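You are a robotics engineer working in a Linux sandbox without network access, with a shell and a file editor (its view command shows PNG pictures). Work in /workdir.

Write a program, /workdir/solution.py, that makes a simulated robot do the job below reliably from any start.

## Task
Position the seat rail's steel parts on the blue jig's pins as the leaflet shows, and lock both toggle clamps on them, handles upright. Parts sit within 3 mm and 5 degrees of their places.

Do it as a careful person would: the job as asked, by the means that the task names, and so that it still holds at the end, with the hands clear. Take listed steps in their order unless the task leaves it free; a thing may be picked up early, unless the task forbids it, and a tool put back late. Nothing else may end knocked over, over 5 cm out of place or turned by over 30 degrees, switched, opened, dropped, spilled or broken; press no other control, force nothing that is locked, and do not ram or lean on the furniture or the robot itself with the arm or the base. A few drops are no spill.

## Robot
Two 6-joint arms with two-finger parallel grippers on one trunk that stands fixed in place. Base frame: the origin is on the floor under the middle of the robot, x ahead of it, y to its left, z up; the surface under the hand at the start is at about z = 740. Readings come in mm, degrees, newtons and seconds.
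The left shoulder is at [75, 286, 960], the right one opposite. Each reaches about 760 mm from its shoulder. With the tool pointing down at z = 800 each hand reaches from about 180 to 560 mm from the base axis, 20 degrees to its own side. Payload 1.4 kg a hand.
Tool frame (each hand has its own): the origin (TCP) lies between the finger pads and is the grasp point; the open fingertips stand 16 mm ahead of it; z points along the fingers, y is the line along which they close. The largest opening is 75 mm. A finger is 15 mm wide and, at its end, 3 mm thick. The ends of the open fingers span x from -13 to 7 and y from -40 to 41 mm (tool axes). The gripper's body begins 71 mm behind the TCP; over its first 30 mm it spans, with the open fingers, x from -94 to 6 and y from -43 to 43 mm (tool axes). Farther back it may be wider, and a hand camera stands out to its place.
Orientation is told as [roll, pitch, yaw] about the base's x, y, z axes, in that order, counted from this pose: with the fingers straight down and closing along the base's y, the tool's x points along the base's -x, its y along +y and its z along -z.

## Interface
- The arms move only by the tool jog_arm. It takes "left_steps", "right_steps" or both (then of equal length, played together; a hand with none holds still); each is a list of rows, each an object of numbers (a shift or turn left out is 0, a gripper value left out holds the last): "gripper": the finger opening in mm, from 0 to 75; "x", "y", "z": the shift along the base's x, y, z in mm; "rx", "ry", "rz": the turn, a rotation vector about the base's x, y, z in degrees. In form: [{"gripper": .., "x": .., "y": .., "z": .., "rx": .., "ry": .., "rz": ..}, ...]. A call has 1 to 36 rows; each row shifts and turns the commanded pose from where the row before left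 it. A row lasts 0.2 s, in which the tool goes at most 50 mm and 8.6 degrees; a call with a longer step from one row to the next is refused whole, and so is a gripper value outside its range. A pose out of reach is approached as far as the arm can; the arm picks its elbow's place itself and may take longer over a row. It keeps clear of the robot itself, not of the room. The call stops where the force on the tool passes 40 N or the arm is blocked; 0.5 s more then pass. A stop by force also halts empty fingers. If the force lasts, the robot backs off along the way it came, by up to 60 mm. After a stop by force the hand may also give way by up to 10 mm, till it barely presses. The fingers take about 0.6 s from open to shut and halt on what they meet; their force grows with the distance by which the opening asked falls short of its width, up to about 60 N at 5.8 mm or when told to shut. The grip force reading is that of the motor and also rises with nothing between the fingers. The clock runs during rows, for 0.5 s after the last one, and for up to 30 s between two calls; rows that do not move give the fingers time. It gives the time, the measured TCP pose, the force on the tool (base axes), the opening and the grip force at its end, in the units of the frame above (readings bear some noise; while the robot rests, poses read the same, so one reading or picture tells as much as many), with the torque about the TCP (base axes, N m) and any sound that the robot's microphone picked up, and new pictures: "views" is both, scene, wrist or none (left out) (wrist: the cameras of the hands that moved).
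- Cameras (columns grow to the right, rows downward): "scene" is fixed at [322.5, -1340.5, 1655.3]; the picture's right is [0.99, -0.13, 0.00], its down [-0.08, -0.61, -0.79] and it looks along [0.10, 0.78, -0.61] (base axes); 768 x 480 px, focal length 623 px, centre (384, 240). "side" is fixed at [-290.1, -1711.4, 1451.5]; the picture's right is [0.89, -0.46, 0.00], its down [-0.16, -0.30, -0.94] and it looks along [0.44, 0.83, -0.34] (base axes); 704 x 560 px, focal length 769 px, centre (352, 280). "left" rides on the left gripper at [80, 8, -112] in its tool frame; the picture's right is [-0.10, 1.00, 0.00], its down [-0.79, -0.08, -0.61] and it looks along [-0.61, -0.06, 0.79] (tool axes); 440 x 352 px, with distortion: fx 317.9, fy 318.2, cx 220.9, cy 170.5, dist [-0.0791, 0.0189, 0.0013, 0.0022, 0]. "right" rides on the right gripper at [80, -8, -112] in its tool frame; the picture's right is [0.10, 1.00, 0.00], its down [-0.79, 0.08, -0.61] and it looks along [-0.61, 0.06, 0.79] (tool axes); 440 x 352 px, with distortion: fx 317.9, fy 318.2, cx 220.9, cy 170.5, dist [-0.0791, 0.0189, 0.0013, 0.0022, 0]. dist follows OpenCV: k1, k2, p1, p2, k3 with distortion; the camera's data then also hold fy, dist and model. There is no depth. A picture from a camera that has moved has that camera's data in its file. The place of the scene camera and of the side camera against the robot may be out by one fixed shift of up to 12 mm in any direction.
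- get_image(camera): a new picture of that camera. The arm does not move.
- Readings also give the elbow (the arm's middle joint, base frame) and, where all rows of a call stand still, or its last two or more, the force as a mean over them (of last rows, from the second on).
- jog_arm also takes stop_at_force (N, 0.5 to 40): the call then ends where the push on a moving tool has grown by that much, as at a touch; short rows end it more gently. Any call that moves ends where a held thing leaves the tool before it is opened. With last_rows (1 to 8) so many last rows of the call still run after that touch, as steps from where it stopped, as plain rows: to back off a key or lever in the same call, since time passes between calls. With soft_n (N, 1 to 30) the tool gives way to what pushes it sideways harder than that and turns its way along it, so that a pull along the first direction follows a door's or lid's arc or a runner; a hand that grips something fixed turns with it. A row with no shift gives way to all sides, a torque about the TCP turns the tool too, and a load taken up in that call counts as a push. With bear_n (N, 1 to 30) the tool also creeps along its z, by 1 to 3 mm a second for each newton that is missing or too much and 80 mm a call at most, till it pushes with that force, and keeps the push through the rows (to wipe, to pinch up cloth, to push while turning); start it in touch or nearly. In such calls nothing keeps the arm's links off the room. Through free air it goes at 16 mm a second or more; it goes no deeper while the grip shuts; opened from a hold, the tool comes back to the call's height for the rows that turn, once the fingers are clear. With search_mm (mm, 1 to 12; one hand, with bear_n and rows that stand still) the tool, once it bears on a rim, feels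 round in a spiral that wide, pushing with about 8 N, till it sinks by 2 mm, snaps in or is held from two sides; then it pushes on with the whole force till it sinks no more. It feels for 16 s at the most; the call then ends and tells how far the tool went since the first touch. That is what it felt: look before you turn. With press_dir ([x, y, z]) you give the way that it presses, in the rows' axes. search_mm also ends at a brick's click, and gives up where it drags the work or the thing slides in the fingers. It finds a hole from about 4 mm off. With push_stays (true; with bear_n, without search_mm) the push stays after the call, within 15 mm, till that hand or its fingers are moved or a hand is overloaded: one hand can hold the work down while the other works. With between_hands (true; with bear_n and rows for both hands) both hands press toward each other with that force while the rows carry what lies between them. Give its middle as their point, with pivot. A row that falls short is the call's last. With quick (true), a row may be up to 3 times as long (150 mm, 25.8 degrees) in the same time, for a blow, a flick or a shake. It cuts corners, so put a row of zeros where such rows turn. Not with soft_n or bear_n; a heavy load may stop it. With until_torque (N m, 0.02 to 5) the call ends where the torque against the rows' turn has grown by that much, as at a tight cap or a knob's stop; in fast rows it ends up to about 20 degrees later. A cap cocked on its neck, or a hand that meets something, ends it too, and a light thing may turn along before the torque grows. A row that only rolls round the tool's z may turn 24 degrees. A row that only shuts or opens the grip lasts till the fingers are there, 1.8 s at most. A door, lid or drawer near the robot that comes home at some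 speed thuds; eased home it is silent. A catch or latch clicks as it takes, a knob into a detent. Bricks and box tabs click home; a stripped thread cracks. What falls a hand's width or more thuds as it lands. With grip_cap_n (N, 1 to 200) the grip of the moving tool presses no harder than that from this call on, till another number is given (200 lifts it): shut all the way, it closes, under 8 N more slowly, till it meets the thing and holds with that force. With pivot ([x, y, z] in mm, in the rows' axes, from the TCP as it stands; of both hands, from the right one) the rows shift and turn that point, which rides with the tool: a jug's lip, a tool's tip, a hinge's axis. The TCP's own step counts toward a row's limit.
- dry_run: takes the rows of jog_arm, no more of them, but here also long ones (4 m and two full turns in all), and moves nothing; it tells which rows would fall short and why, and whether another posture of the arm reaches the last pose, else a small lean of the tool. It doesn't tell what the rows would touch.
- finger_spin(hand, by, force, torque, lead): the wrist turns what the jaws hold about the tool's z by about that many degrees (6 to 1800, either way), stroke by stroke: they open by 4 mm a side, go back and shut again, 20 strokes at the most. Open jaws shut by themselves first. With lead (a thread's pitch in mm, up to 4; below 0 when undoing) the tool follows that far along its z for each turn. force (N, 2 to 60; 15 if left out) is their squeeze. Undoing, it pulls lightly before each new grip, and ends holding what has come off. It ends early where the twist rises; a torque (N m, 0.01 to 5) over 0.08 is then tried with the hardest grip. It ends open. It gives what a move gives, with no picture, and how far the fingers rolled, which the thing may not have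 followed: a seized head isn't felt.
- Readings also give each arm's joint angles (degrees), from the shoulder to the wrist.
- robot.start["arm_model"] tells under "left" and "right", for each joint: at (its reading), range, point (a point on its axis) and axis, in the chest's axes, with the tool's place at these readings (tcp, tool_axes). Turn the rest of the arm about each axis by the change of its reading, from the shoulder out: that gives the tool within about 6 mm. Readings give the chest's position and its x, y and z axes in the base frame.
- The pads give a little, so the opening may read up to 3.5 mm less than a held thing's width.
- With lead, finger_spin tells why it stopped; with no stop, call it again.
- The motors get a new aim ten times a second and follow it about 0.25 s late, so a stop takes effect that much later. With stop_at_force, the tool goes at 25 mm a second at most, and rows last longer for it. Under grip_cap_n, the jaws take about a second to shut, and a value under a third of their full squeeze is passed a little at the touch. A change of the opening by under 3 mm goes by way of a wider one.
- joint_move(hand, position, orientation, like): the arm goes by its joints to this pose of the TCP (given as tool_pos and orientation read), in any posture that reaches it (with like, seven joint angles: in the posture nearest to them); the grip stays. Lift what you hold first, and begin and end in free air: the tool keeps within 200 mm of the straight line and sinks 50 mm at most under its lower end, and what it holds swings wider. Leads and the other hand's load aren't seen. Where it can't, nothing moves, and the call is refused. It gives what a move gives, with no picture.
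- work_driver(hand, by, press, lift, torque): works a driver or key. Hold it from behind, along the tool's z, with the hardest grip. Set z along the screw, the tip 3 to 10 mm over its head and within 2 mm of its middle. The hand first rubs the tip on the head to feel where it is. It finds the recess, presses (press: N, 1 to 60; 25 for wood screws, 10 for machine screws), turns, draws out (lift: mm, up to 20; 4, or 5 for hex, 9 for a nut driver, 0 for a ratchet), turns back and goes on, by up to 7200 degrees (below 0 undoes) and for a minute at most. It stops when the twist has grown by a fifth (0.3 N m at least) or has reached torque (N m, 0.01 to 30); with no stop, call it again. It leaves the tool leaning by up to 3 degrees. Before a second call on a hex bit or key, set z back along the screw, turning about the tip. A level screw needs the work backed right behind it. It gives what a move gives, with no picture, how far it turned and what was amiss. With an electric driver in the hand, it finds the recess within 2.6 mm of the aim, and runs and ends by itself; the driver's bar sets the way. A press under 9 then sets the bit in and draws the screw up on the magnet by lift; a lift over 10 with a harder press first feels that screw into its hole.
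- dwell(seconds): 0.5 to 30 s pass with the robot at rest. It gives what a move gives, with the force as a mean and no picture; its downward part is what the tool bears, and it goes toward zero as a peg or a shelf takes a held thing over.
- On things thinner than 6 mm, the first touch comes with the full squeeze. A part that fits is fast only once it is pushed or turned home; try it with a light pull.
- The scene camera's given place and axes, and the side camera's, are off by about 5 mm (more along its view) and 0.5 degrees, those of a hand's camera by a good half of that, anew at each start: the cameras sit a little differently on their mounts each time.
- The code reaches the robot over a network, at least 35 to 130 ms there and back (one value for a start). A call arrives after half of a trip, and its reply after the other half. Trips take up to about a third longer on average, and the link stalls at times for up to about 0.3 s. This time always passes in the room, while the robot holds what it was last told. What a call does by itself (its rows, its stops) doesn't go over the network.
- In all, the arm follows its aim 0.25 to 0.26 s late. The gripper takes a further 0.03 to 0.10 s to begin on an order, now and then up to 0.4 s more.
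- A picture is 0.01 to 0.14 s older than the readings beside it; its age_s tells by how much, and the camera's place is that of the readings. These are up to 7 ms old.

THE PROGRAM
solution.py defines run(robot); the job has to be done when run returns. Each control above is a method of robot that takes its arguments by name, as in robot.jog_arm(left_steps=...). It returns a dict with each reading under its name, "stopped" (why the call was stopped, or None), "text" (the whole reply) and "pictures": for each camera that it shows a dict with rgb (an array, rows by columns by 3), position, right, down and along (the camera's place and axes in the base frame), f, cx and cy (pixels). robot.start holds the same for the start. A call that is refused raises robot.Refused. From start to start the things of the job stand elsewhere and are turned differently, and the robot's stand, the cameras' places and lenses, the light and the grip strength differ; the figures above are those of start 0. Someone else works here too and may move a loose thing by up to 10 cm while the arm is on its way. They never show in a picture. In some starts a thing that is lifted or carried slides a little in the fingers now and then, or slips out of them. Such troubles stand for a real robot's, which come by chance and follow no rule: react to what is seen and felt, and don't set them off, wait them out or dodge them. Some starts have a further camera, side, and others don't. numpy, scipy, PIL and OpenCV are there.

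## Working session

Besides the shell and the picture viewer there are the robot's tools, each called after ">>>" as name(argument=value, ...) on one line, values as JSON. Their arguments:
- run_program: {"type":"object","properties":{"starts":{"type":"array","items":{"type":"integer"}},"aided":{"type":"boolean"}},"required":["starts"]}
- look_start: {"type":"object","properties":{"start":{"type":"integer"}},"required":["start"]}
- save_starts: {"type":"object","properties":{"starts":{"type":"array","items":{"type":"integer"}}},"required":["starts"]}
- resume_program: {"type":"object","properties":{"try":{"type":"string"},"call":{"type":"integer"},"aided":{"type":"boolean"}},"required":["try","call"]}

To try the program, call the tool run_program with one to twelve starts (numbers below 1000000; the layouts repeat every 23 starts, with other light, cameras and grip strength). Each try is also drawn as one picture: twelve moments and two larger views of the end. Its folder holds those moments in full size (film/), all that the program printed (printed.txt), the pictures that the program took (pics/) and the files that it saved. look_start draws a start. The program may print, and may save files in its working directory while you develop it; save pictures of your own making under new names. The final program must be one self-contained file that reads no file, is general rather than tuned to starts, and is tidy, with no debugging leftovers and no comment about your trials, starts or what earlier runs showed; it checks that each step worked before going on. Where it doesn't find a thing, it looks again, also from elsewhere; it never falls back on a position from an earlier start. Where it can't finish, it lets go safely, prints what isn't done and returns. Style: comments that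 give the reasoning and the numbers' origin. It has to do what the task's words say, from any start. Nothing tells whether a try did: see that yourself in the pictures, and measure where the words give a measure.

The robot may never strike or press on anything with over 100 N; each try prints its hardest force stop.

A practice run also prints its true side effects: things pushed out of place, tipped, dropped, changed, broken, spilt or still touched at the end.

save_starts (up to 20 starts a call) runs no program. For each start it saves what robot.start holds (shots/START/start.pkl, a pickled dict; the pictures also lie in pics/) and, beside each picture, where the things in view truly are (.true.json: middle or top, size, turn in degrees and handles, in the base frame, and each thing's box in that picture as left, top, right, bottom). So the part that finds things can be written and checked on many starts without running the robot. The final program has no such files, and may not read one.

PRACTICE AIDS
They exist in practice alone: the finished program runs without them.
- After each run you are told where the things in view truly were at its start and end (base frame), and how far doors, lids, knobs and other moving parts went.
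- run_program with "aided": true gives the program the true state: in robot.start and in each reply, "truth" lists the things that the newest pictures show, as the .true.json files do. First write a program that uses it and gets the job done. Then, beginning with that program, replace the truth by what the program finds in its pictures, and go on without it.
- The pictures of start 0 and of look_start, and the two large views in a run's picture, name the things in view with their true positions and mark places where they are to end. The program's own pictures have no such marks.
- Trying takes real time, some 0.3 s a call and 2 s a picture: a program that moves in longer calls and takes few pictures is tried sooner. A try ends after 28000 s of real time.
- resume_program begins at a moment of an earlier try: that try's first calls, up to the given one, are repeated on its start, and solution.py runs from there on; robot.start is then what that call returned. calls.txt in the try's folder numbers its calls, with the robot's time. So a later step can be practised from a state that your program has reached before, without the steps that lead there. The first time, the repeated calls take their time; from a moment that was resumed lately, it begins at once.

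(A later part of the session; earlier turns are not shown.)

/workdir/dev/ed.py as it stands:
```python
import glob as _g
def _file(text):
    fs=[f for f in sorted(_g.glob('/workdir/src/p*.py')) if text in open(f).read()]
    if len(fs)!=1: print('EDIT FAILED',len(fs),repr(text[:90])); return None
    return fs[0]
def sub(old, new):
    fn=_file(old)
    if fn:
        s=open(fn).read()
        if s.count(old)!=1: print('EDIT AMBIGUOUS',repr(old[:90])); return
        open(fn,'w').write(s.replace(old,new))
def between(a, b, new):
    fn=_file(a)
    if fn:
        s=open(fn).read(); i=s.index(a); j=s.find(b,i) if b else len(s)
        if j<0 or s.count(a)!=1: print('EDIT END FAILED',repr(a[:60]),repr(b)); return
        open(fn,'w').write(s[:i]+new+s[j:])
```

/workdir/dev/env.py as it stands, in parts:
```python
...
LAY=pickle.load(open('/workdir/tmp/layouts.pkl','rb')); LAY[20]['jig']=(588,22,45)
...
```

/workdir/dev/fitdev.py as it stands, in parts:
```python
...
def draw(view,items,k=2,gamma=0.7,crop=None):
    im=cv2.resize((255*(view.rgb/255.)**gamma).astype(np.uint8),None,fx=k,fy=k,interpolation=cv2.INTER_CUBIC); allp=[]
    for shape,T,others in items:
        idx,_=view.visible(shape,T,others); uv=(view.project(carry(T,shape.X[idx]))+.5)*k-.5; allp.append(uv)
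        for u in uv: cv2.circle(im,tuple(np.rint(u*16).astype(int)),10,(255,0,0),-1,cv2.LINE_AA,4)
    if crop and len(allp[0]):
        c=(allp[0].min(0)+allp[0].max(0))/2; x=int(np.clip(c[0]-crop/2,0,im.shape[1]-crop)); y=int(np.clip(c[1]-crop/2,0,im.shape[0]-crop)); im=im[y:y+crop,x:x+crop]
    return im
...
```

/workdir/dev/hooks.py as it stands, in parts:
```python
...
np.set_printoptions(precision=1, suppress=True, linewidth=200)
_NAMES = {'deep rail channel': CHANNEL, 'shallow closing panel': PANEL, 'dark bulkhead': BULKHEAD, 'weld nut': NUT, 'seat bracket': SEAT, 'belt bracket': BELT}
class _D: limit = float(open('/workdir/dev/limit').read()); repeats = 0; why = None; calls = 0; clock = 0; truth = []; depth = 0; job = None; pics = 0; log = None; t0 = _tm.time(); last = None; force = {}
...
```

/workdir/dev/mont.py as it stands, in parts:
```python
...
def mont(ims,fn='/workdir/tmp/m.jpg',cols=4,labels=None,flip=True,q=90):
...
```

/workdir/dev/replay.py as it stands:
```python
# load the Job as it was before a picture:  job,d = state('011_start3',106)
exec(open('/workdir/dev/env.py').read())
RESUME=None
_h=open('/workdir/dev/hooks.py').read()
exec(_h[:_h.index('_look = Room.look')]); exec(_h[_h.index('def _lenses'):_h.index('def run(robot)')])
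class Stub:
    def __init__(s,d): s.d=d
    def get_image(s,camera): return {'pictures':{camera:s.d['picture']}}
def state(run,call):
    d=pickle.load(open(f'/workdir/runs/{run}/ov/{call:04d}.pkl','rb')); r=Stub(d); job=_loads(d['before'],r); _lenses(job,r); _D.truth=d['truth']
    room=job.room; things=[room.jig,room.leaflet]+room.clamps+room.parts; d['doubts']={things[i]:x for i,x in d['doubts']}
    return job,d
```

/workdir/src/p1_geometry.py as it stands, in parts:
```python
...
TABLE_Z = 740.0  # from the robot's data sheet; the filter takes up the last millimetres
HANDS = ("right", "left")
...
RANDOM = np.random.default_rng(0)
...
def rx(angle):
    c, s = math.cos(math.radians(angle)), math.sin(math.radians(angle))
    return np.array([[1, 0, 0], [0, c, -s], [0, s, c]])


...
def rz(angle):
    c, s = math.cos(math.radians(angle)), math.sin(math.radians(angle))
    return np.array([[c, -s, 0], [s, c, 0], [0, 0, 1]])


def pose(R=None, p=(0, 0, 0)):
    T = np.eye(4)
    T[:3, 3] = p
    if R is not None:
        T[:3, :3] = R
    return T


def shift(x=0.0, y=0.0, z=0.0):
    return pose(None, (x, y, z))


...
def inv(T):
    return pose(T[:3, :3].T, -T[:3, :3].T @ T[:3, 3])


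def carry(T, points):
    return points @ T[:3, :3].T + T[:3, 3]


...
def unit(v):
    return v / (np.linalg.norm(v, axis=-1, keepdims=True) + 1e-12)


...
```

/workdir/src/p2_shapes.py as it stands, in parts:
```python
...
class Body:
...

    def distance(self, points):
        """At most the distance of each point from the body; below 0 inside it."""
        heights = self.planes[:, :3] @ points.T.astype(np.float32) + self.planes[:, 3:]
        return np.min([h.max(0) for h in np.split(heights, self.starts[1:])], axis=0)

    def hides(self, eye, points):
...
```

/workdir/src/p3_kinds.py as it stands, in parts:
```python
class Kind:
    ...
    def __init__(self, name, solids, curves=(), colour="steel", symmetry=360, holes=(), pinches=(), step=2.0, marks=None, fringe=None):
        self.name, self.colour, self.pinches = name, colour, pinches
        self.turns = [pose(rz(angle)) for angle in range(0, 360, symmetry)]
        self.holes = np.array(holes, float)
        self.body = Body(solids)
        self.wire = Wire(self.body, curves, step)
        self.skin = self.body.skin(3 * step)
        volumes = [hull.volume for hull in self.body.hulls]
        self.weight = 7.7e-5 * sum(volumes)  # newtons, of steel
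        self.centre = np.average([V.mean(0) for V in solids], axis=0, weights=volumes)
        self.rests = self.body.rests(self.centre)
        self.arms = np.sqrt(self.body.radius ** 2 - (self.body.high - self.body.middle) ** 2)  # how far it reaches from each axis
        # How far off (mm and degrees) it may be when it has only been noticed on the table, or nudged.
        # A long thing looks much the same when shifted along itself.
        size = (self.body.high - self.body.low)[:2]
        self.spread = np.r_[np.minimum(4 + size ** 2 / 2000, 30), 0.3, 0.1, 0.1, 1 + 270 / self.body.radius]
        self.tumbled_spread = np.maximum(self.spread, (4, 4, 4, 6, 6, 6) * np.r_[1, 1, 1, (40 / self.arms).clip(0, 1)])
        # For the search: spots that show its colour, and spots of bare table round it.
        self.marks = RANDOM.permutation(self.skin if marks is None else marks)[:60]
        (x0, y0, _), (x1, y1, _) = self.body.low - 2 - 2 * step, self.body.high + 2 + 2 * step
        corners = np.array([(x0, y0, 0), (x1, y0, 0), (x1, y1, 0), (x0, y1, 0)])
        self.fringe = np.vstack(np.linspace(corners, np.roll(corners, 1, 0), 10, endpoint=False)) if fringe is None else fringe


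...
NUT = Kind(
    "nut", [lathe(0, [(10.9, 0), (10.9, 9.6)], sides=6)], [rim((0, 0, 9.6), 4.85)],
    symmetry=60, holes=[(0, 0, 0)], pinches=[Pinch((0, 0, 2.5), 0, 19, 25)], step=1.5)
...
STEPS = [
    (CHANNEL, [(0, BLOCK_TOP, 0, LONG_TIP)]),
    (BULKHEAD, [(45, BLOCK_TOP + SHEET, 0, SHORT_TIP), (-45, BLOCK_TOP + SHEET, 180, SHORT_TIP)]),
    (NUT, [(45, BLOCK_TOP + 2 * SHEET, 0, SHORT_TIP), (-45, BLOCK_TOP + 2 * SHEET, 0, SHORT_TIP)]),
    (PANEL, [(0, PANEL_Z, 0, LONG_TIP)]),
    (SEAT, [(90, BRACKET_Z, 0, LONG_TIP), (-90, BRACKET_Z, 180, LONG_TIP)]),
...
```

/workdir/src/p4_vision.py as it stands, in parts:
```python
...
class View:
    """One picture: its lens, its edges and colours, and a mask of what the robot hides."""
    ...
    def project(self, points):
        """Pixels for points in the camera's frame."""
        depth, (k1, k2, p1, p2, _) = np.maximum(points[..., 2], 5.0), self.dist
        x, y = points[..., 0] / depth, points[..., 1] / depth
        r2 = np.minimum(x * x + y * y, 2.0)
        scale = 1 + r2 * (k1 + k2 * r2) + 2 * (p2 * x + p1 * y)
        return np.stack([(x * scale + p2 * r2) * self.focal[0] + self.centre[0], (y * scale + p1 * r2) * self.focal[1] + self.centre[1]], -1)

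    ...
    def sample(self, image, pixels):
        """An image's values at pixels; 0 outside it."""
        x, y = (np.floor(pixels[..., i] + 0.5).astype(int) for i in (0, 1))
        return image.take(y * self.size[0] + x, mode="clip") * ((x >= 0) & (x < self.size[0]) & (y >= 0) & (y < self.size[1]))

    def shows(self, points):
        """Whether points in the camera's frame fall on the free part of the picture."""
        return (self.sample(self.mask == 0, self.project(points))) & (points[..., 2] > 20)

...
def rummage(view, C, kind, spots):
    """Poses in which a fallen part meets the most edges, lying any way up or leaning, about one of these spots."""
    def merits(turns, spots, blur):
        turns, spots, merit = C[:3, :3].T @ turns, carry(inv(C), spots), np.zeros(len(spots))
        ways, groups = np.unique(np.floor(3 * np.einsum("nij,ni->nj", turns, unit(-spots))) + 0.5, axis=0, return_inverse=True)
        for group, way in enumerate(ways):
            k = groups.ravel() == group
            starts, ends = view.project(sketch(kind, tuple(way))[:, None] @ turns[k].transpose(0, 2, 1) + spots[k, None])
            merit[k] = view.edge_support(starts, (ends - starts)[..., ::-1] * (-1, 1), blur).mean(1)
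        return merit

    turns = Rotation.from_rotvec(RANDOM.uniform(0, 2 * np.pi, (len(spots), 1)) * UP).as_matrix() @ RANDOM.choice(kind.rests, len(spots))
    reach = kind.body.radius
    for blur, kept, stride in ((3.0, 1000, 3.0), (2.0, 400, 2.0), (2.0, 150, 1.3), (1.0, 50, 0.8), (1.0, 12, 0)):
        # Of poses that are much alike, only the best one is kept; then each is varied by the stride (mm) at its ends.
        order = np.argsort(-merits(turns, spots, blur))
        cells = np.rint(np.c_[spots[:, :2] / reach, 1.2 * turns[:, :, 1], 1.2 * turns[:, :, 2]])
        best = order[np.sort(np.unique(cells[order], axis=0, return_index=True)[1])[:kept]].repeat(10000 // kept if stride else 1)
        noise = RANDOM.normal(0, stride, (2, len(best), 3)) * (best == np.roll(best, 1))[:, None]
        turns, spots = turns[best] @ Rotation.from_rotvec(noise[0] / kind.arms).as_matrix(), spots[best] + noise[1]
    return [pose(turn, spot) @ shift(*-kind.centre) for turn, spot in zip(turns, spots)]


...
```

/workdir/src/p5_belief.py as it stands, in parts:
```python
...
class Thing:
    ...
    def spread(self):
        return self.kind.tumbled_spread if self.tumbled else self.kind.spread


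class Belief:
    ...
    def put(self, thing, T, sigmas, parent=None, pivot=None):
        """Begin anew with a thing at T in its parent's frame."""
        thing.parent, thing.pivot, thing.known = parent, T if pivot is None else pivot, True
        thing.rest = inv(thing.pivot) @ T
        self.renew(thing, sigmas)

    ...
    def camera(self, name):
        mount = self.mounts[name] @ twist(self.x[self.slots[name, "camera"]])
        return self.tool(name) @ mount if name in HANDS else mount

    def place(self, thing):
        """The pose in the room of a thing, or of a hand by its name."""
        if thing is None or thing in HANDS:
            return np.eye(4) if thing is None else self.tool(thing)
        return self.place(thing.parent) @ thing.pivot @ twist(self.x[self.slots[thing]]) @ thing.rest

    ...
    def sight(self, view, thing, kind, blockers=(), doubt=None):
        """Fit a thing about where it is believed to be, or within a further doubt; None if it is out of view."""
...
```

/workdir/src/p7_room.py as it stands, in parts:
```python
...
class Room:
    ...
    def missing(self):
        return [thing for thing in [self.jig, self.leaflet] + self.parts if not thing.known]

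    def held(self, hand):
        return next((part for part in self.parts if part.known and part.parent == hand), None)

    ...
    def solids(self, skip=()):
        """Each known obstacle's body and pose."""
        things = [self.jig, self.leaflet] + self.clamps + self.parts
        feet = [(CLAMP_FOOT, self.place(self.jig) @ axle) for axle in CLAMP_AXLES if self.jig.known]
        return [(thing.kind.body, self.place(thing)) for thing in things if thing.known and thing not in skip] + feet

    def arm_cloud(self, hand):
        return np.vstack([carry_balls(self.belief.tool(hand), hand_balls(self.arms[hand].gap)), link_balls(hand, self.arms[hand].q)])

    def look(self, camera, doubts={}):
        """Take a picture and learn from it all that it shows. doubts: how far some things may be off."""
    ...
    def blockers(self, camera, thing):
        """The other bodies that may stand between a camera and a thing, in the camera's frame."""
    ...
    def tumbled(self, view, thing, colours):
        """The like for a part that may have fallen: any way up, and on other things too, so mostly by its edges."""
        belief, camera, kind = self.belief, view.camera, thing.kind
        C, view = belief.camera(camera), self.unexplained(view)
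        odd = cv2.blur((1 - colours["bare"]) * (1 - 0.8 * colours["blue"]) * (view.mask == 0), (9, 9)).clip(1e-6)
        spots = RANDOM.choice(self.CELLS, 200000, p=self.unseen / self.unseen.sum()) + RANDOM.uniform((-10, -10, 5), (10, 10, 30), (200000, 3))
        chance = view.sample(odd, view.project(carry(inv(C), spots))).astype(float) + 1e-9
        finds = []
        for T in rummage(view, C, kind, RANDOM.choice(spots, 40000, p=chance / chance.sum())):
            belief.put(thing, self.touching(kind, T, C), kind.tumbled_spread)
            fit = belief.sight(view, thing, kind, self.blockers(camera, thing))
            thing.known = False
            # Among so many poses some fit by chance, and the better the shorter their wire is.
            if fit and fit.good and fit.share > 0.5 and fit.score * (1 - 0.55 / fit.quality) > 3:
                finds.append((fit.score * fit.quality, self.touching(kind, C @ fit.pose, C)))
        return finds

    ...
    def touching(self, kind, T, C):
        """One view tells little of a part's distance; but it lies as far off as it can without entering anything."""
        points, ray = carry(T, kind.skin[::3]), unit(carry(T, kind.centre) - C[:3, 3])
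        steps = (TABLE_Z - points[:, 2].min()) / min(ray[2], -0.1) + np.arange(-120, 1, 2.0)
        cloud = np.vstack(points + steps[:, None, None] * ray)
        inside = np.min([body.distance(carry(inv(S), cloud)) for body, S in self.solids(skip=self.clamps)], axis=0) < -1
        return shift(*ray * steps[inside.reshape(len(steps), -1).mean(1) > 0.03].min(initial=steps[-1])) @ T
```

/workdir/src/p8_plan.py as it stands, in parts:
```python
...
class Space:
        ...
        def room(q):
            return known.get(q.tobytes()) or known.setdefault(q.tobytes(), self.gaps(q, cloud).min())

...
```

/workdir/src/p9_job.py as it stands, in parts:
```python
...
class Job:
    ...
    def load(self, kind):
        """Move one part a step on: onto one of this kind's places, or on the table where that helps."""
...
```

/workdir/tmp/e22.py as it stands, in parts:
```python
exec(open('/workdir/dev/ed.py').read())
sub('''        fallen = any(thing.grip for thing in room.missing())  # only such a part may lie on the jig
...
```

View /workdir/runs/038_start66/film.png

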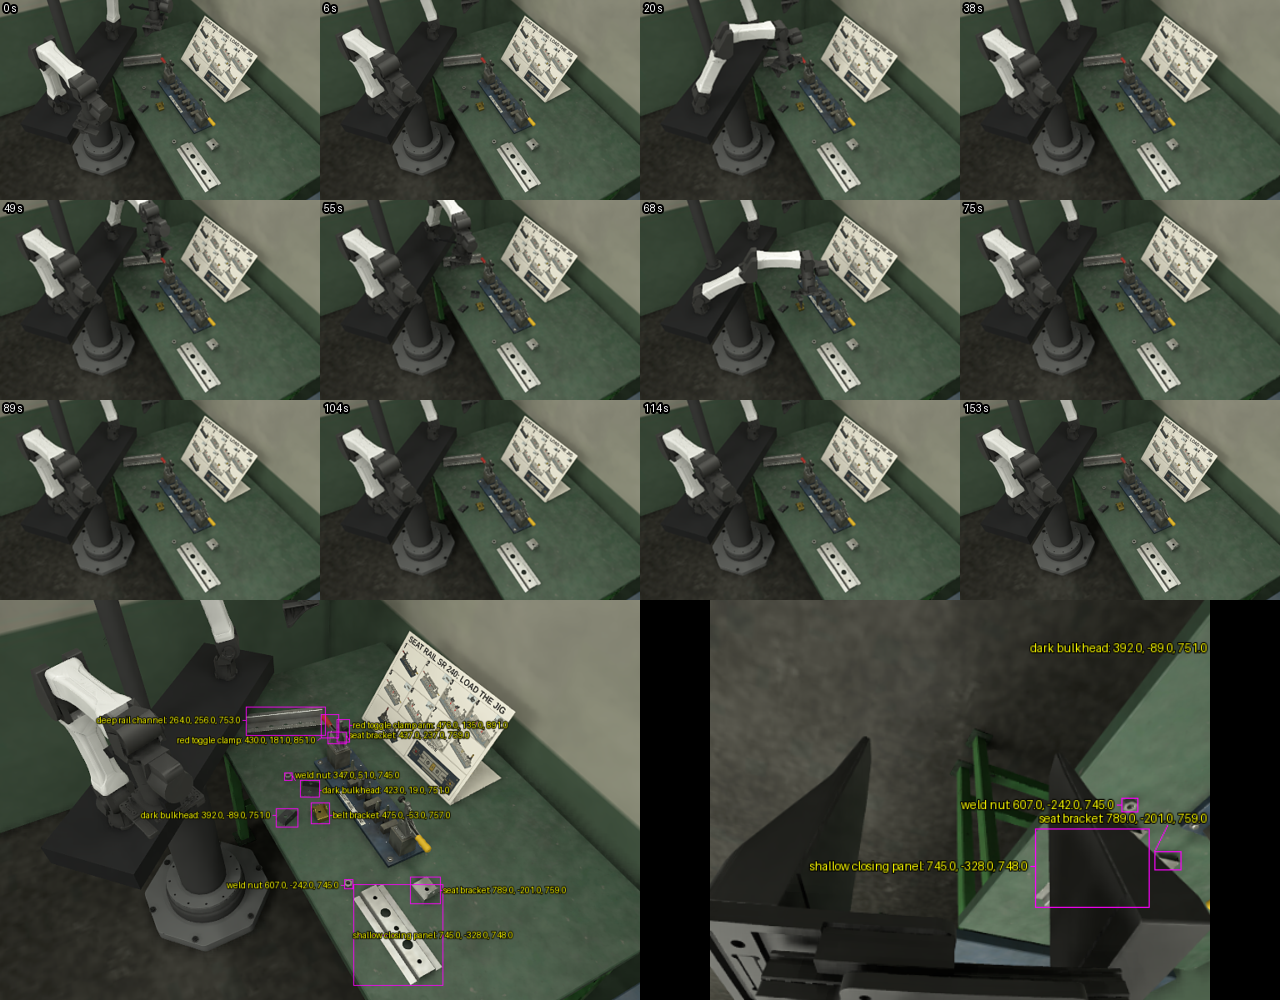

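```bash
cd /workdir; grep -l "drops.pkl','wb" tmp/*.py | xargs cat; echo ------; cat tmp/d5.py; echo -----; grep -h "INJECT" runs/04[23]*/dev.txt | sed -E 's/.*INJECT drop //; s/ +/ /g' | awk '{print $1}' | sort | uniq -c; cat dev/mont.py
```

```text
exec(open('/workdir/dev/replay.py').read())
import re
cases=[]
for r in sorted(glob.glob('runs/042_*')):
    run=r[5:]; txt=open(r+'/dev.txt').read()
    for m in re.finditer(r'\[ *(\d+) +\d+s\] DROP (\d+) (\d) ([a-z ]+) from \[([^\]]*)\] true \[([^\]]*)\] tilt (\d+) .* known (\w+)',txt):
        cases.append(dict(run=run,call=int(m[1]),first=int(m[2]),n=int(m[3]),kind=m[4],at=np.array(m[5].split(),float),c=np.array(eval(m[6])),tilt=int(m[7]),known=m[8]=='True'))
pickle.dump(cases,open('tmp/drops.pkl','wb'))
ims=[]
for c in cases:
    if c['n']==0 and (not c['known'] or 10<c['tilt']<170) and c['c'][2]>700:
        d=pickle.load(open(f"runs/{c['run']}/ov/{c['call']:04d}.pkl",'rb')); job,d=state(c['run'],c['call']); v=View(d['camera'],d['picture'])
        u=v.project(carry(inv(job.belief.camera(d['camera'])),c['c']))
        im=cv2.getRectSubPix((255*(v.rgb/255.)**0.7).astype(np.uint8),(110,110),tuple(map(float,u))); im=cv2.resize(im,None,fx=2,fy=2,interpolation=cv2.INTER_CUBIC)
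        cv2.putText(im,f"{c['run'][9:]}:{c['call']} {c['kind'][:4]} {c['tilt']}",(2,12),0,0.45,(255,0,0),1); ims.append(im)
while len(ims)%6: ims.append(ims[0]*0)
cv2.imwrite('tmp/ov.png',np.vstack([np.hstack(ims[i:i+6]) for i in range(0,len(ims),6)])[...,::-1])
print(json.dumps(d['truth'][0]))
------
exec(open('/workdir/dev/replay.py').read())
import collections
cases=pickle.load(open('tmp/drops.pkl','rb')); half=int(sys.argv[1])
final={(c['run'],c['first']):c for c in cases if c['n']==2}
tl=lambda T: round(math.degrees(math.acos(np.clip(T[2,2],-1,1)))); res=collections.defaultdict(str); tot=collections.Counter(); t0=time.time()
for c in cases:
    f=final.get((c['run'],c['first']),c)
    if (c['first']//2)%2==half and (not f['known'] or 10<c['tilt']<170 or c['n']==0) :
        job,d=state(c['run'],c['call']); room=job.room
        for th in [room.jig,room.leaflet]+room.clamps+room.parts: th.tumbled=False
        miss=[th for th in room.missing() if th.kind.name==c['kind']]
        if not miss: continue
        th=miss[0]
        for o in room.missing():
            if o is not th and o in room.parts: room.parts.remove(o)
        room.look(d['camera']); r='-'
        if th.known:
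            T=room.place(th); m=carry(T,th.kind.body.middle); ts=[t for t in d['truth'] if _NAMES.get(t['name']) is th.kind]
            t=min(ts,key=lambda t:np.linalg.norm(m-t['centre']),default=None); r='F'
            if t and np.linalg.norm(m-t['centre'])<45:
                dt=abs(tl(T)-t['tilt']); dt=min(dt,abs(180-tl(T)-t['tilt'])) if th.kind is NUT else dt
                r=('T' if th.tumbled else 'S') if dt<(20 if th.kind is NUT else 10) and abs(m[2]-t['centre'][2])<6 else 'w'
            if r in 'wF': r+=f'({th.fit.quality:.2f},{th.fit.score:.0f})'
        res[c['run'][9:],c['first'],c['kind'][:4],f['tilt']]+=r+' '; tot[r[0]]+=1
print('; '.join(f"{k[0]}:{k[1]} {k[2]}{k[3]} {v}" for k,v in res.items() if v!='S ')); print(dict(tot),round(time.time()-t0))
-----
      8 belt
     24 bulkhead
      7 channel
     24 nut
      4 panel
     15 seat
import cv2,numpy as np
def mont(ims,fn='/workdir/tmp/m.jpg',cols=4,labels=None,flip=True,q=90):
    out=[]
    for i,im in enumerate(ims):
        im=(im[::-1,::-1] if flip else im)[:,:,::-1].copy()
        cv2.putText(im,str(i if labels is None else labels[i]),(5,20),0,.6,(0,255,255),2); out.append(im)
    h=max(i.shape[0] for i in out); w=max(i.shape[1] for i in out)
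    out=[cv2.copyMakeBorder(i,0,h-i.shape[0],0,w-i.shape[1],0) for i in out]
    while len(out)%cols: out.append(np.zeros_like(out[0]))
    cv2.imwrite(fn,np.vstack([np.hstack(out[i:i+cols]) for i in range(0,len(out),cols)]),[1,q])
```

```bash
cd /workdir; cat > tmp/n1.py <<'EOF'
exec(open('/workdir/dev/replay.py').read())
import re
cases=[]; ims=[]
for r in sorted(glob.glob('runs/04[23]_*')):
    run=r[5:]; txt=open(r+'/dev.txt').read(); calls=sorted(int(f[-8:-4]) for f in glob.glob(r+'/ov/[0-9]*.pkl'))
    inj=[(int(m[1]),m[2]) for m in re.finditer(r'\[ *(\d+) +\d+s\] +INJECT drop (\w+)',txt)]
    for i,(n,k) in enumerate(inj):
        if k!='nut': continue
        end=inj[i+1][0] if i+1<len(inj) else 1e9; first=True
        for c in [c for c in calls if n<c<end][:10]:
            job,d=state(run,c); room=job.room
            if d['camera'] not in HANDS: continue
            if room.held(d['camera']): break
            if first:
                idx=[j for j,p in enumerate(room.parts) if p.kind is NUT and not p.known and p.grip]
                if not idx: break
                unseen=room.unseen; first=False; where=room.CELLS[unseen.argmax()]
                others=[room.place(p)[:3,3] for p in room.parts if p.kind is NUT and p.known]
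            ts=[t for t in d['truth'] if t['name']=='weld nut' and all(np.linalg.norm(o+(0,0,5)-t['centre'])>12 for o in others)]
            t=min(ts,key=lambda t:np.linalg.norm(where-t['centre']),default=None)
            cases.append(dict(run=run,drop=n,call=c,idx=idx[0],unseen=unseen,t=t))
import collections
g=collections.defaultdict(list)
for c in cases: g[c['run'],c['drop']].append(c)
keep=[]
for k,cs in g.items():
    t=next((c['t'] for c in cs[::-1] if c['t']),None)
    print(k,len(cs),sum(bool(c['t']) for c in cs),t and (t['centre'],t['tilt']))
    if t is None or t['centre'][2]>747 or 10<t['tilt']<170: keep+=cs
pickle.dump(keep,open('tmp/nuts.pkl','wb')); print(len(keep))
for c in keep:
    if c['t']:
        job,d=state(c['run'],c['call']); v=View(d['camera'],d['picture'])
        u=v.project(carry(inv(job.belief.camera(d['camera'])),np.array(c['t']['centre'])))
        im=cv2.getRectSubPix((255*(v.rgb/255.)**0.7).astype(np.uint8),(70,70),tuple(map(float,u))); im=cv2.resize(im,None,fx=2,fy=2,interpolation=cv2.INTER_CUBIC)
        cv2.putText(im,f"{c['run'][9:]}:{c['call']}",(2,12),0,0.45,(255,0,0),1); ims.append(im)
while len(ims)%10: ims.append(ims[0]*0)
cv2.imwrite('tmp/ov.png',np.vstack([np.hstack(ims[i:i+10]) for i in range(0,len(ims),10)])[...,::-1])
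EOF
OMP_NUM_THREADS=1 python3 tmp/n1.py
```

```text
('042_start0', 101) 5 5 ([433.0, -219.0, 746.0], 6)
('042_start0', 121) 5 5 ([483.0, -245.0, 757.0], 0)
('042_start10', 72) 5 5 ([182.0, -116.0, 51.0], 0)
('042_start12', 87) 5 5 ([387.0, 52.0, 751.0], 90)
('042_start12', 151) 5 5 ([392.0, -30.0, 745.0], 0)
('042_start14', 94) 5 5 ([375.0, -309.0, 750.0], 44)
('042_start14', 116) 5 5 ([429.0, -148.0, 761.0], 90)
('042_start2', 108) 5 5 ([532.0, -268.0, 749.0], 90)
('042_start2', 128) 5 5 ([345.0, -217.0, 745.0], 180)
('042_start4', 104) 5 5 ([426.0, -80.0, 757.0], 0)
('042_start4', 124) 5 5 ([521.0, -250.0, 757.0], 0)
('042_start6', 41) 5 5 ([335.0, 3.0, 745.0], 0)
('042_start6', 101) 5 3 ([349.0, -77.0, 745.0], 0)
('042_start8', 75) 5 5 ([387.0, 196.0, 745.0], 0)
('042_start8', 159) 5 5 ([350.0, 77.0, 745.0], 180)
('043_start23', 227) 4 4 ([405.0, -159.0, 745.0], 0)
('043_start24', 389) 4 4 ([431.0, -103.0, 745.0], 180)
('043_start24', 407) 4 4 ([485.0, -190.0, 757.0], 0)
('043_start27', 252) 4 4 ([421.0, -257.0, 757.0], 0)
('043_start29', 205) 4 4 ([402.0, -71.0, 745.0], 0)
('043_start32', 170) 10 10 ([441.0, -183.0, 805.0], 0)
('043_start35', 192) 4 4 ([405.0, 39.0, 745.0], 0)
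('043_start35', 241) 7 7 ([540.0, -113.0, 785.0], 90)
('043_start36', 199) 5 5 ([564.0, -331.0, 745.0], 0)
60
```

View /workdir/tmp/ov.png

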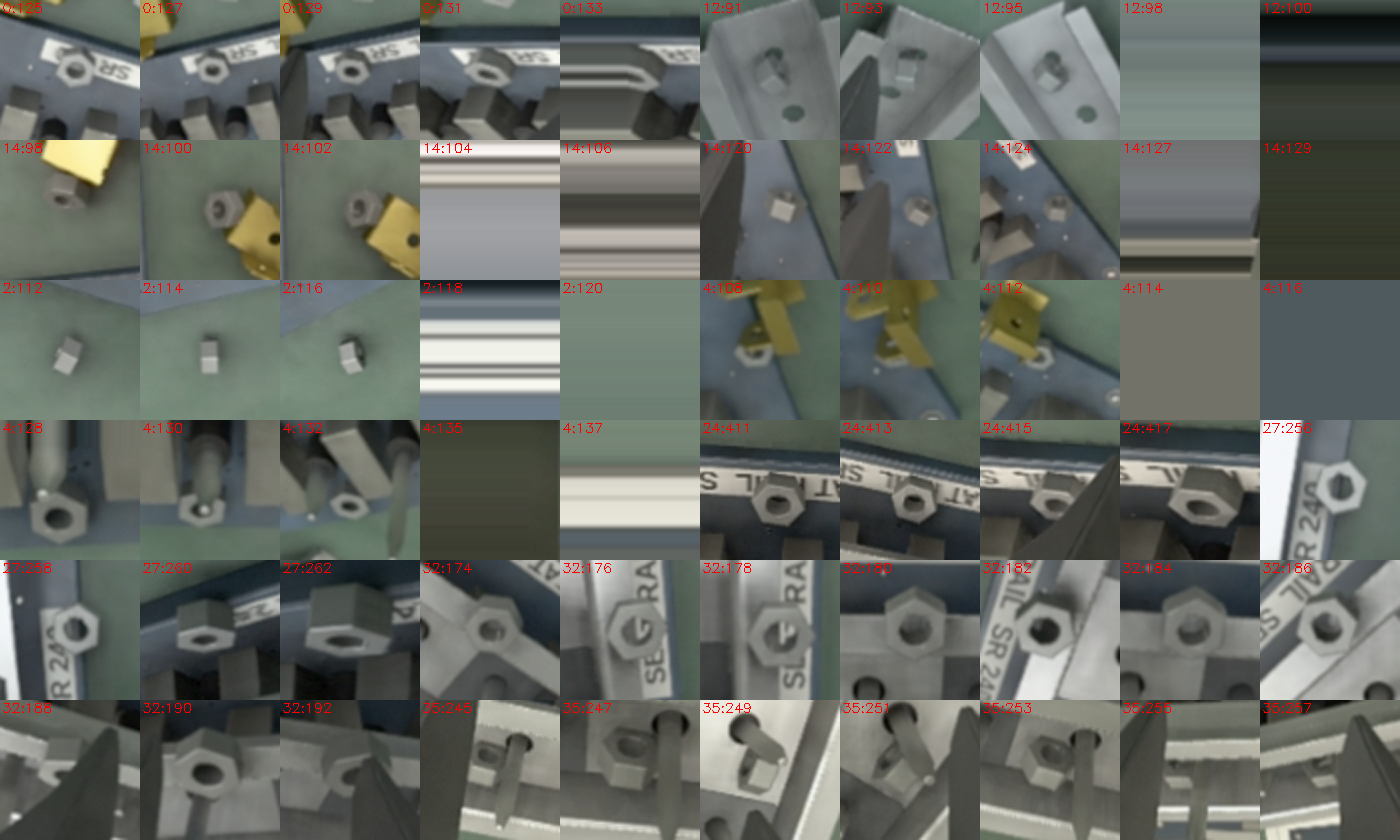

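```bash
cd /workdir; cat > tmp/n2.py <<'EOF'
exec(open('/workdir/dev/replay.py').read())
import collections
cases=pickle.load(open('tmp/nuts.pkl','rb')); half=int(sys.argv[1])
tl=lambda T: round(math.degrees(math.acos(np.clip(T[2,2],-1,1)))); res=collections.defaultdict(str); tot=collections.Counter(); t0=time.time()
keys=sorted({(c['run'],c['drop']) for c in cases})
for c in cases:
    if keys.index((c['run'],c['drop']))%2!=half: continue
    job,d=state(c['run'],c['call']); room=job.room
    for th in [room.jig,room.leaflet]+room.clamps+room.parts: th.tumbled=getattr(th,'tumbled',False)
    th=room.parts[c['idx']]; th.known=False; room.unseen=c['unseen'].copy()
    for o in room.missing():
        if o is not th and o in room.parts: room.parts.remove(o)
    v=room.look(d['camera']); t=c['t']; r='-' if t and v.shows(carry(inv(job.belief.camera(d['camera'])),np.array([t['centre']])))[0] else '.'
    if th.known:
        T=room.place(th); m=carry(T,th.kind.body.middle); ts=[t for t in d['truth'] if _NAMES.get(t['name']) is th.kind]
        t=min(ts,key=lambda t:np.linalg.norm(m-t['centre']),default=None); r='F'
        if t and np.linalg.norm(m-t['centre'])<30:
            dt=min(abs(tl(T)-t['tilt']),abs(180-tl(T)-t['tilt']))
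            r=('T' if th.tumbled else 'S') if dt<12 and abs(m[2]-t['centre'][2])<6 else 'w'
        r+=f'({th.fit.quality:.2f},{th.fit.score:.0f})'
    res[c['run'][9:],c['drop']]+=r+' '; tot[r[0]]+=1
print('\n'.join(f"{k[0]}:{k[1]} {v}" for k,v in res.items())); print(dict(tot),round(time.time()-t0))
EOF
export OMP_NUM_THREADS=1; python3 tmp/n2.py 0 > tmp/o0.txt 2>&1 & python3 tmp/n2.py 1 > tmp/o1.txt 2>&1; wait; cat tmp/o0.txt tmp/o1.txt
cat > tmp/e23.py <<'EOF'
exec(open('/workdir/dev/ed.py').read())
sub('''        self.tumbled_spread = np.maximum(self.spread, (4, 4, 4, 6, 6, 6) * np.r_[1, 1, 1, (40 / self.arms).clip(0, 1)])
''','''        self.leaning = 0.2 if self.body.radius < 20 else 1.0  # so squat a thing hardly ever leans on others
        self.tumbled_spread = np.r_[self.spread[:3].clip(4), 6 * self.leaning * (40 / self.arms).clip(0.5, 1)]
''')
sub('''        turns, spots = turns[best] @ Rotation.from_rotvec(noise[0] / kind.arms).as_matrix(), spots[best] + noise[1]
''','''        wobble = np.einsum("nij,nj->ni", turns[best], noise[0] / kind.arms) * (kind.leaning ** 2, kind.leaning ** 2, 1)
        turns, spots = Rotation.from_rotvec(wobble).as_matrix() @ turns[best], spots[best] + noise[1]
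''')
between('''        spots = RANDOM.choice(self.CELLS, 200000''','''            belief.put(thing, self.touching''','''        spots = RANDOM.choice(self.CELLS, 300000, p=self.unseen / self.unseen.sum()) + RANDOM.uniform((-10, -10, 4), (10, 10, 90), (300000, 3))
        chance = view.sample(odd, view.project(carry(inv(C), spots))).astype(float) + 1e-9
        spots = RANDOM.choice(spots, 60000, p=chance / chance.sum()) + RANDOM.normal(0, 2, (60000, 3))
        gaps = np.minimum(self.distance(spots), spots[:, 2] - TABLE_Z)
        finds = []
        for T in rummage(view, C, kind, RANDOM.choice(spots[(gaps > 2) & (gaps < min(0.7 * kind.body.radius, 30))], 40000)):
''')
sub('''        inside = np.min([body.distance(carry(inv(S), cloud)) for body, S in self.solids(skip=self.clamps)], axis=0) < -1
''','''        inside = self.distance(cloud) < -1
''')
sub('''    def arm_cloud(self, hand):''','''    def distance(self, points):
        """How far some points are from the known things that a part could lie on."""
        return np.min([body.distance(carry(inv(T), points)) for body, T in self.solids(skip=self.clamps)], axis=0)

    def arm_cloud(self, hand):''')
EOF
python3 - <<'EOF'
exec(open('/workdir/dev/env.py').read())
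for k,_ in STEPS: print(k.name,k.tumbled_spread,k.arms,k.body.radius,len(k.rests))
EOF
python3 tmp/e23.py;  python3 tmp/n2.py 0 > tmp/o0.txt 2>&1 & python3 tmp/n2.py 1 > tmp/o1.txt 2>&1; wait; cat tmp/o0.txt tmp/o1.txt
```

```text
0:121 - - - S(0.70,22) - 
14:94 F(0.60,5) F(0.60,8) - F(0.73,35) . 
2:108 T(0.78,9) T(0.78,16) w(0.88,16) S(0.88,35) S(0.81,40) 
4:124 - - - . . 
27:252 T(0.92,28) T(0.87,15) T(0.85,25) - 
35:241 - - - - - - - 
{'-': 16, 'S': 3, 'F': 3, '.': 3, 'T': 5, 'w': 1} 73
12:87 - - - . . 
14:116 w(0.62,10) F(0.54,11) - . . 
4:104 - F(0.55,9) F(0.79,15) . . 
24:407 T(0.87,22) w(0.59,11) - T(0.78,34) 
32:170 - F(0.65,15) - - - - - F(0.77,14) - - 
{'-': 14, '.': 6, 'w': 2, 'F': 5, 'T': 2} 66
channel [ 7.54 30.    4.    1.99  5.45  3.11] [120.69  44.03 127.17] 127.82339379002578 4
bulkhead [5.18 4.66 4.   6.   6.   9.35] [21.33 26.76 30.33] 32.33191148076463 5
nut [ 4.24  4.18  4.    6.    6.   18.77] [10.59 11.91 14.42] 15.197285941904232 8
panel [ 7.44 30.    4.    2.    5.69  3.12] [120.25  42.21 126.97] 127.20668221441828 4
seat bracket [5.36 5.31 4.   6.   6.   7.51] [32.2  32.64 36.52] 41.45084438223183 6
belt bracket [5.33 4.54 4.   6.   6.   8.67] [23.98 31.12 30.62] 35.222861893946096 6
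0:121 T(0.90,17) - - S(0.70,22) - 
14:94 - - - F(0.76,31) . 
2:108 T(0.79,13) T(0.88,9) T(0.85,14) S(0.89,31) S(0.81,40) 
4:124 - - - . . 
27:252 T(0.93,24) T(0.80,23) T(0.86,24) T(0.71,36) 
35:241 - T(0.71,26) w(0.88,15) F(0.74,20) T(0.71,20) - - 
{'T': 10, '-': 12, 'S': 3, 'F': 2, '.': 3, 'w': 1} 73
12:87 - F(0.82,10) - . . 
14:116 - F(0.53,11) - . . 
4:104 - - - . . 
24:407 T(0.83,21) - - T(0.78,34) 
32:170 - - - - - - - . - - 
{'-': 18, 'F': 2, '.': 7, 'T': 2} 64
```

```bash
cd /workdir; cat > tmp/n3.py <<'EOF'
exec(open('/workdir/dev/replay.py').read())
cases=pickle.load(open('tmp/nuts.pkl','rb'))
tl=lambda T: round(math.degrees(math.acos(np.clip(T[2,2],-1,1))))
_r=rummage; S={}
def rummage(view,C,kind,spots):
    S.update(view=view,C=C,spots=spots); S['out']=_r(view,C,kind,spots); return S['out']
ims=[]
for c in cases:
    if f"{c['run'][9:]}:{c['call']}" not in sys.argv[1:]: continue
    job,d=state(c['run'],c['call']); room=job.room; b=job.belief
    for th in [room.jig,room.leaflet]+room.clamps+room.parts: th.tumbled=getattr(th,'tumbled',False)
    th=room.parts[c['idx']]; th.known=False; room.unseen=c['unseen'].copy()
    for o in room.missing():
        if o is not th and o in room.parts: room.parts.remove(o)
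    room.look(d['camera']); found=th.known and room.place(th); th.known=False; v,C=S['view'],S['C']; s=int(c['run'][9:])%23
    off=room.place(room.jig)[:3,3]-(*LAY[s]['jig'][:2],740); m=np.array(c['t']['centre'])+off
    fits=[]
    for R in ([rz(a) for a in range(0,60,10)] if c['t']['tilt'] in (0,180) else [rz(a)@rx(90) for a in range(0,180,10)]):
        T=pose(R,m)@shift(*-NUT.centre); b.put(th,T,NUT.tumbled_spread); f=b.sight(v,th,NUT,room.blockers(v.camera,th)); th.known=False
        if f: fits.append(f)
    f=max(fits,key=lambda f:f.score); T=C@f.pose
    print(c['run'][9:],c['call'],'near spots',(np.linalg.norm(S['spots']-m,axis=1)<6).sum(),'rummage d',[round(np.linalg.norm(np.cross(carry(X,NUT.centre)-m,unit(m-C[:3,3])))) for X in S['out']],f'true fit q{f.quality:.2f} s{f.score:.1f} sh{f.share:.2f}','touch',room.touching(NUT,T,C)[:3,3]-T[:3,3])
    im=draw(v,[(NUT,f.pose)]+([(NUT,inv(C)@found,(),(0,255,0))] if found is not False else []),k=3,crop=260,mask=True); ims.append(im)
    if found is not False: ims.append(draw(v,[(NUT,inv(C)@found,(),(0,255,0))],k=3,crop=260,mask=True))
mont(ims,'tmp/m.jpg',cols=6,flip=False)
EOF
OMP_NUM_THREADS=1 python3 tmp/n3.py 0:127 0:129 24:413 32:174 32:176 32:180 32:182 32:186 4:128 14:120 14:122 14:104 12:93 35:251
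```

```text
0 127 near spots 153 rummage d [84, 98, 99, 83, 99, 85, 84, 87, 86, 99, 96, 87] true fit q0.72 s10.5 sh0.70 touch [ 1.4 -0.6 -2. ]
0 129 near spots 196 rummage d [74, 76, 74, 74, 75, 76, 76, 86, 76, 76, 85, 87] true fit q0.69 s9.9 sh0.64 touch [ 1.8 -1.1 -2. ]
12 93 near spots 118 rummage d [207, 211, 208, 171, 163, 212, 170, 185, 220, 167, 209, 212] true fit q0.49 s7.3 sh0.76 touch [ 1.  -3.   2.3]Traceback (most recent call last):
  File "/workdir/tmp/n3.py", line 21, in <module>
    f=max(fits,key=lambda f:f.score); T=C@f.pose
ValueError: max() iterable argument is empty
```

View /workdir/tmp/m.jpg

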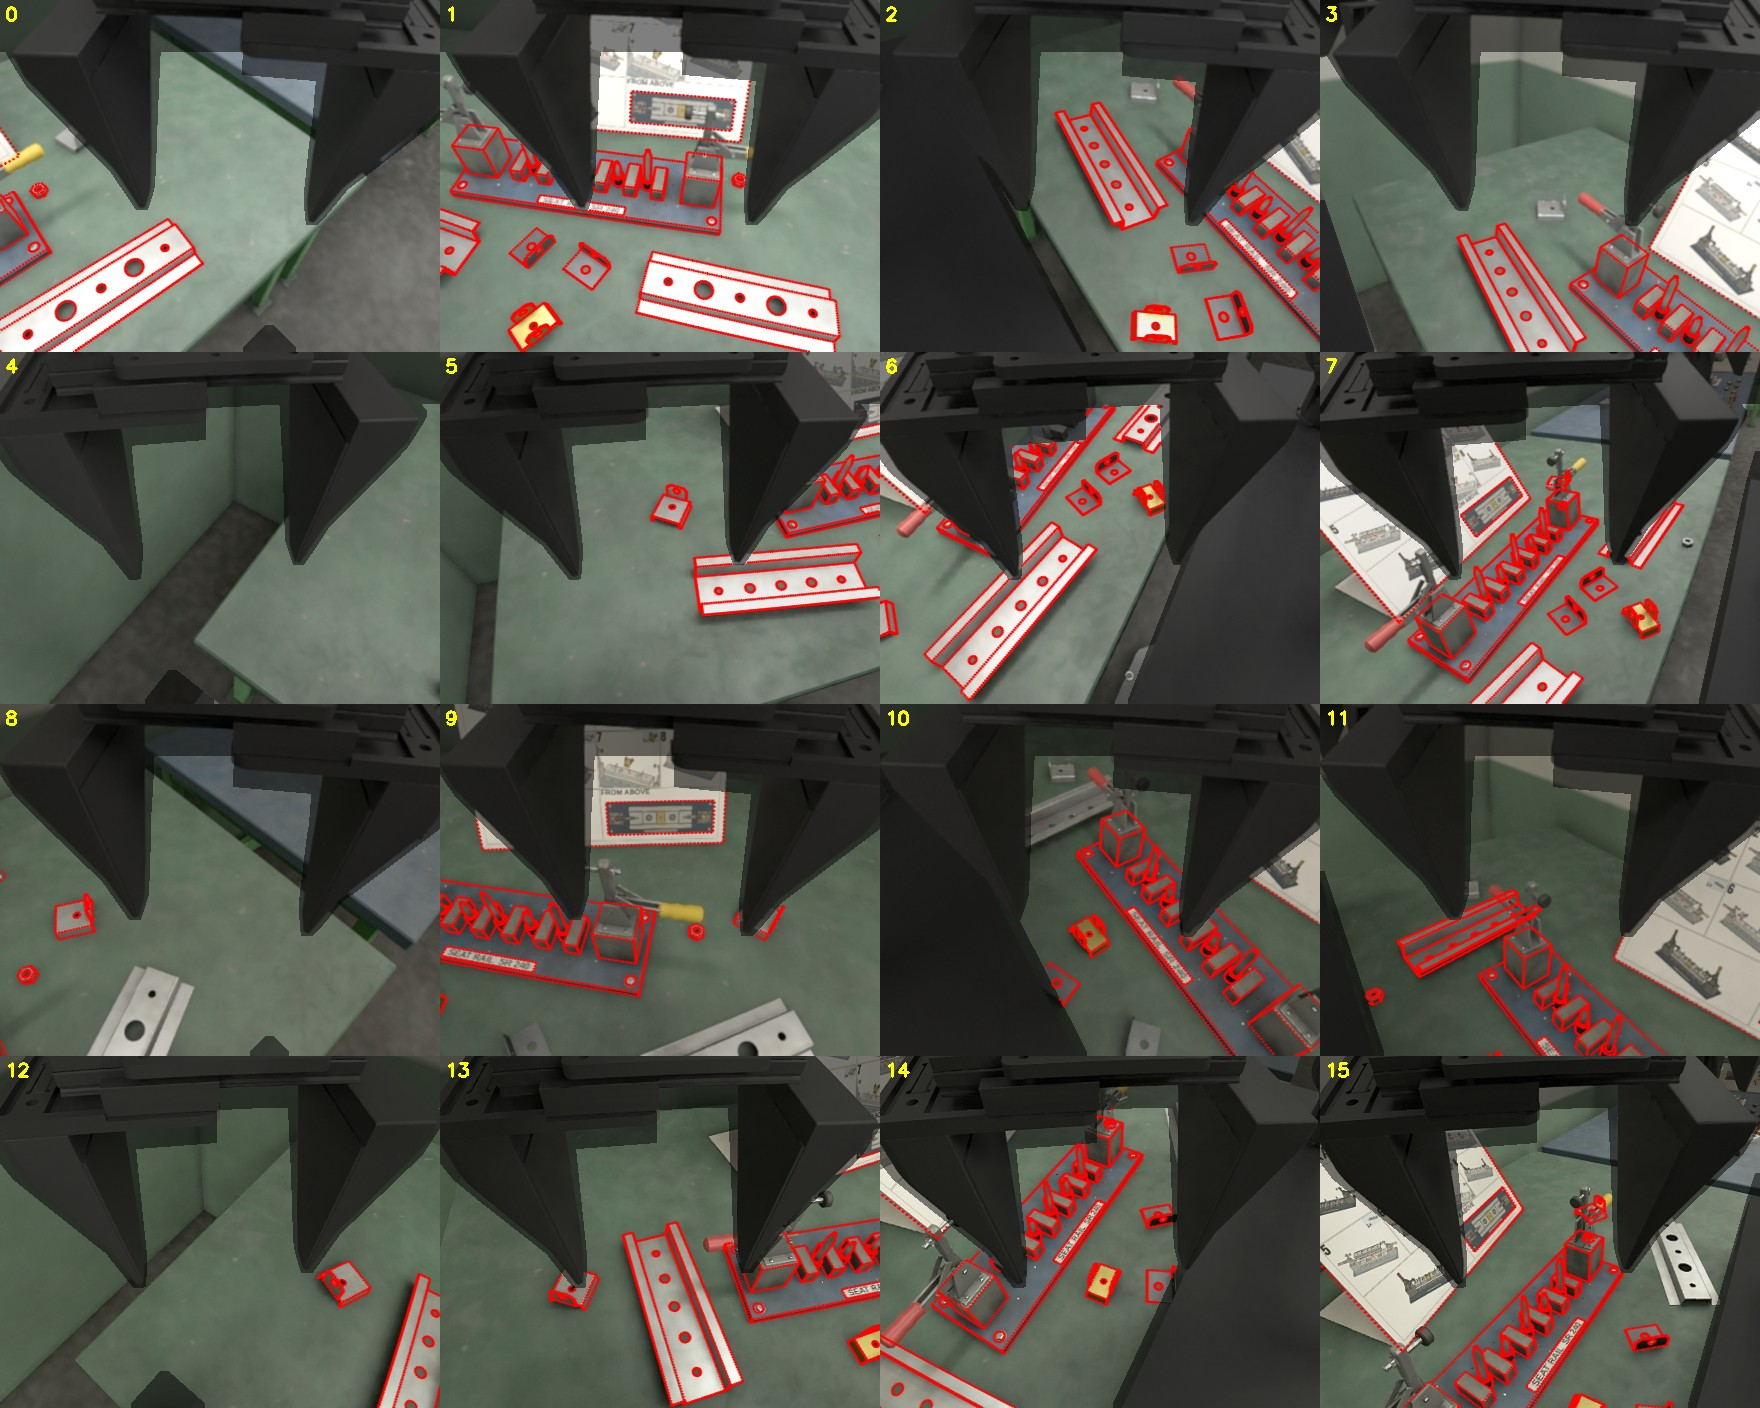

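```bash
cd /workdir; sed -i 's/^    f=max(fits,key/    if not fits: continue\n    f=max(fits,key/; s/^    if found is not False: ims.append.*/    ims.append(draw(v,[(NUT,inv(C)@X,(),(0,255,0)) for X in ([found] if found is not False else S["out"][:1])],k=3,crop=200,mask=True))/; s/crop=260/crop=200/; s/cols=6/cols=8/' tmp/n3.py; rm tmp/m.jpg; OMP_NUM_THREADS=1 python3 tmp/n3.py 0:127 24:413 32:174 32:176 32:180 32:182 32:186 4:128 14:120 14:122 12:93 35:251
```

```text
0 127 near spots 153 rummage d [84, 98, 99, 83, 99, 85, 84, 87, 86, 99, 96, 87] true fit q0.72 s10.5 sh0.70 touch [ 1.4 -0.6 -2. ]
12 93 near spots 137 rummage d [205, 204, 180, 172, 204, 165, 164, 205, 190, 165, 189, 207] true fit q0.49 s7.3 sh0.76 touch [ 1.  -3.   2.3]
14 120 near spots 170 rummage d [222, 224, 218, 262, 231, 257, 222, 255, 217, 259, 259, 256] true fit q0.48 s10.2 sh0.98 touch [ 0.5  0.6 -1.8]
14 122 near spots 150 rummage d [217, 211, 211, 211, 214, 211, 214, 214, 211, 1, 209, 1] true fit q0.74 s10.0 sh0.87 touch [ 0.1  0.2 -0.4]
4 128 near spots 373 rummage d [0, 0, 0, 1, 0, 1, 1, 0, 1, 1, 0, 0] true fit q0.73 s23.9 sh0.79 touch [-30.6   7.5  37.2]
24 413 near spots 90 rummage d [1, 2, 2, 2, 2, 2, 2, 2, 2, 2, 2, 2] true fit q0.81 s19.7 sh0.80 touch [ 1.4  0.1 -2.1]
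32 174 near spots 119 rummage d [7, 245, 7, 8, 252, 7, 7, 7, 237, 6, 7, 7] true fit q0.63 s16.2 sh0.69 touch [ 17.4   8.9 -30.2]
32 176 near spots 64 rummage d [45, 42, 45, 45, 35, 42, 36, 36, 53, 24, 53, 38] true fit q0.78 s27.5 sh0.86 touch [ -2.7  14.4 -51. ]
32 180 near spots 0 rummage d [1, 0, 3, 3, 3, 5, 6, 7, 1, 6, 5, 1] true fit q0.74 s25.5 sh0.83 touch [ 12.5   1.  -28.8]
32 182 near spots 67 rummage d [1, 1, 0, 1, 1, 1, 95, 1, 1, 3, 1, 3] true fit q0.64 s22.0 sh0.86 touch [  6.6 -24.7 -49.6]
32 186 near spots 49 rummage d [1, 2, 2, 2, 2, 2, 2, 2, 2, 1, 2, 2] true fit q0.71 s21.4 sh0.79 touch [  8.8 -17.9 -52.1]
35 251 near spots 47 rummage d [86, 86, 85, 76, 104, 77, 120, 85, 68, 83, 94, 76] true fit q0.59 s9.0 sh0.58 touch [-14.5   9.6  36.1]
```

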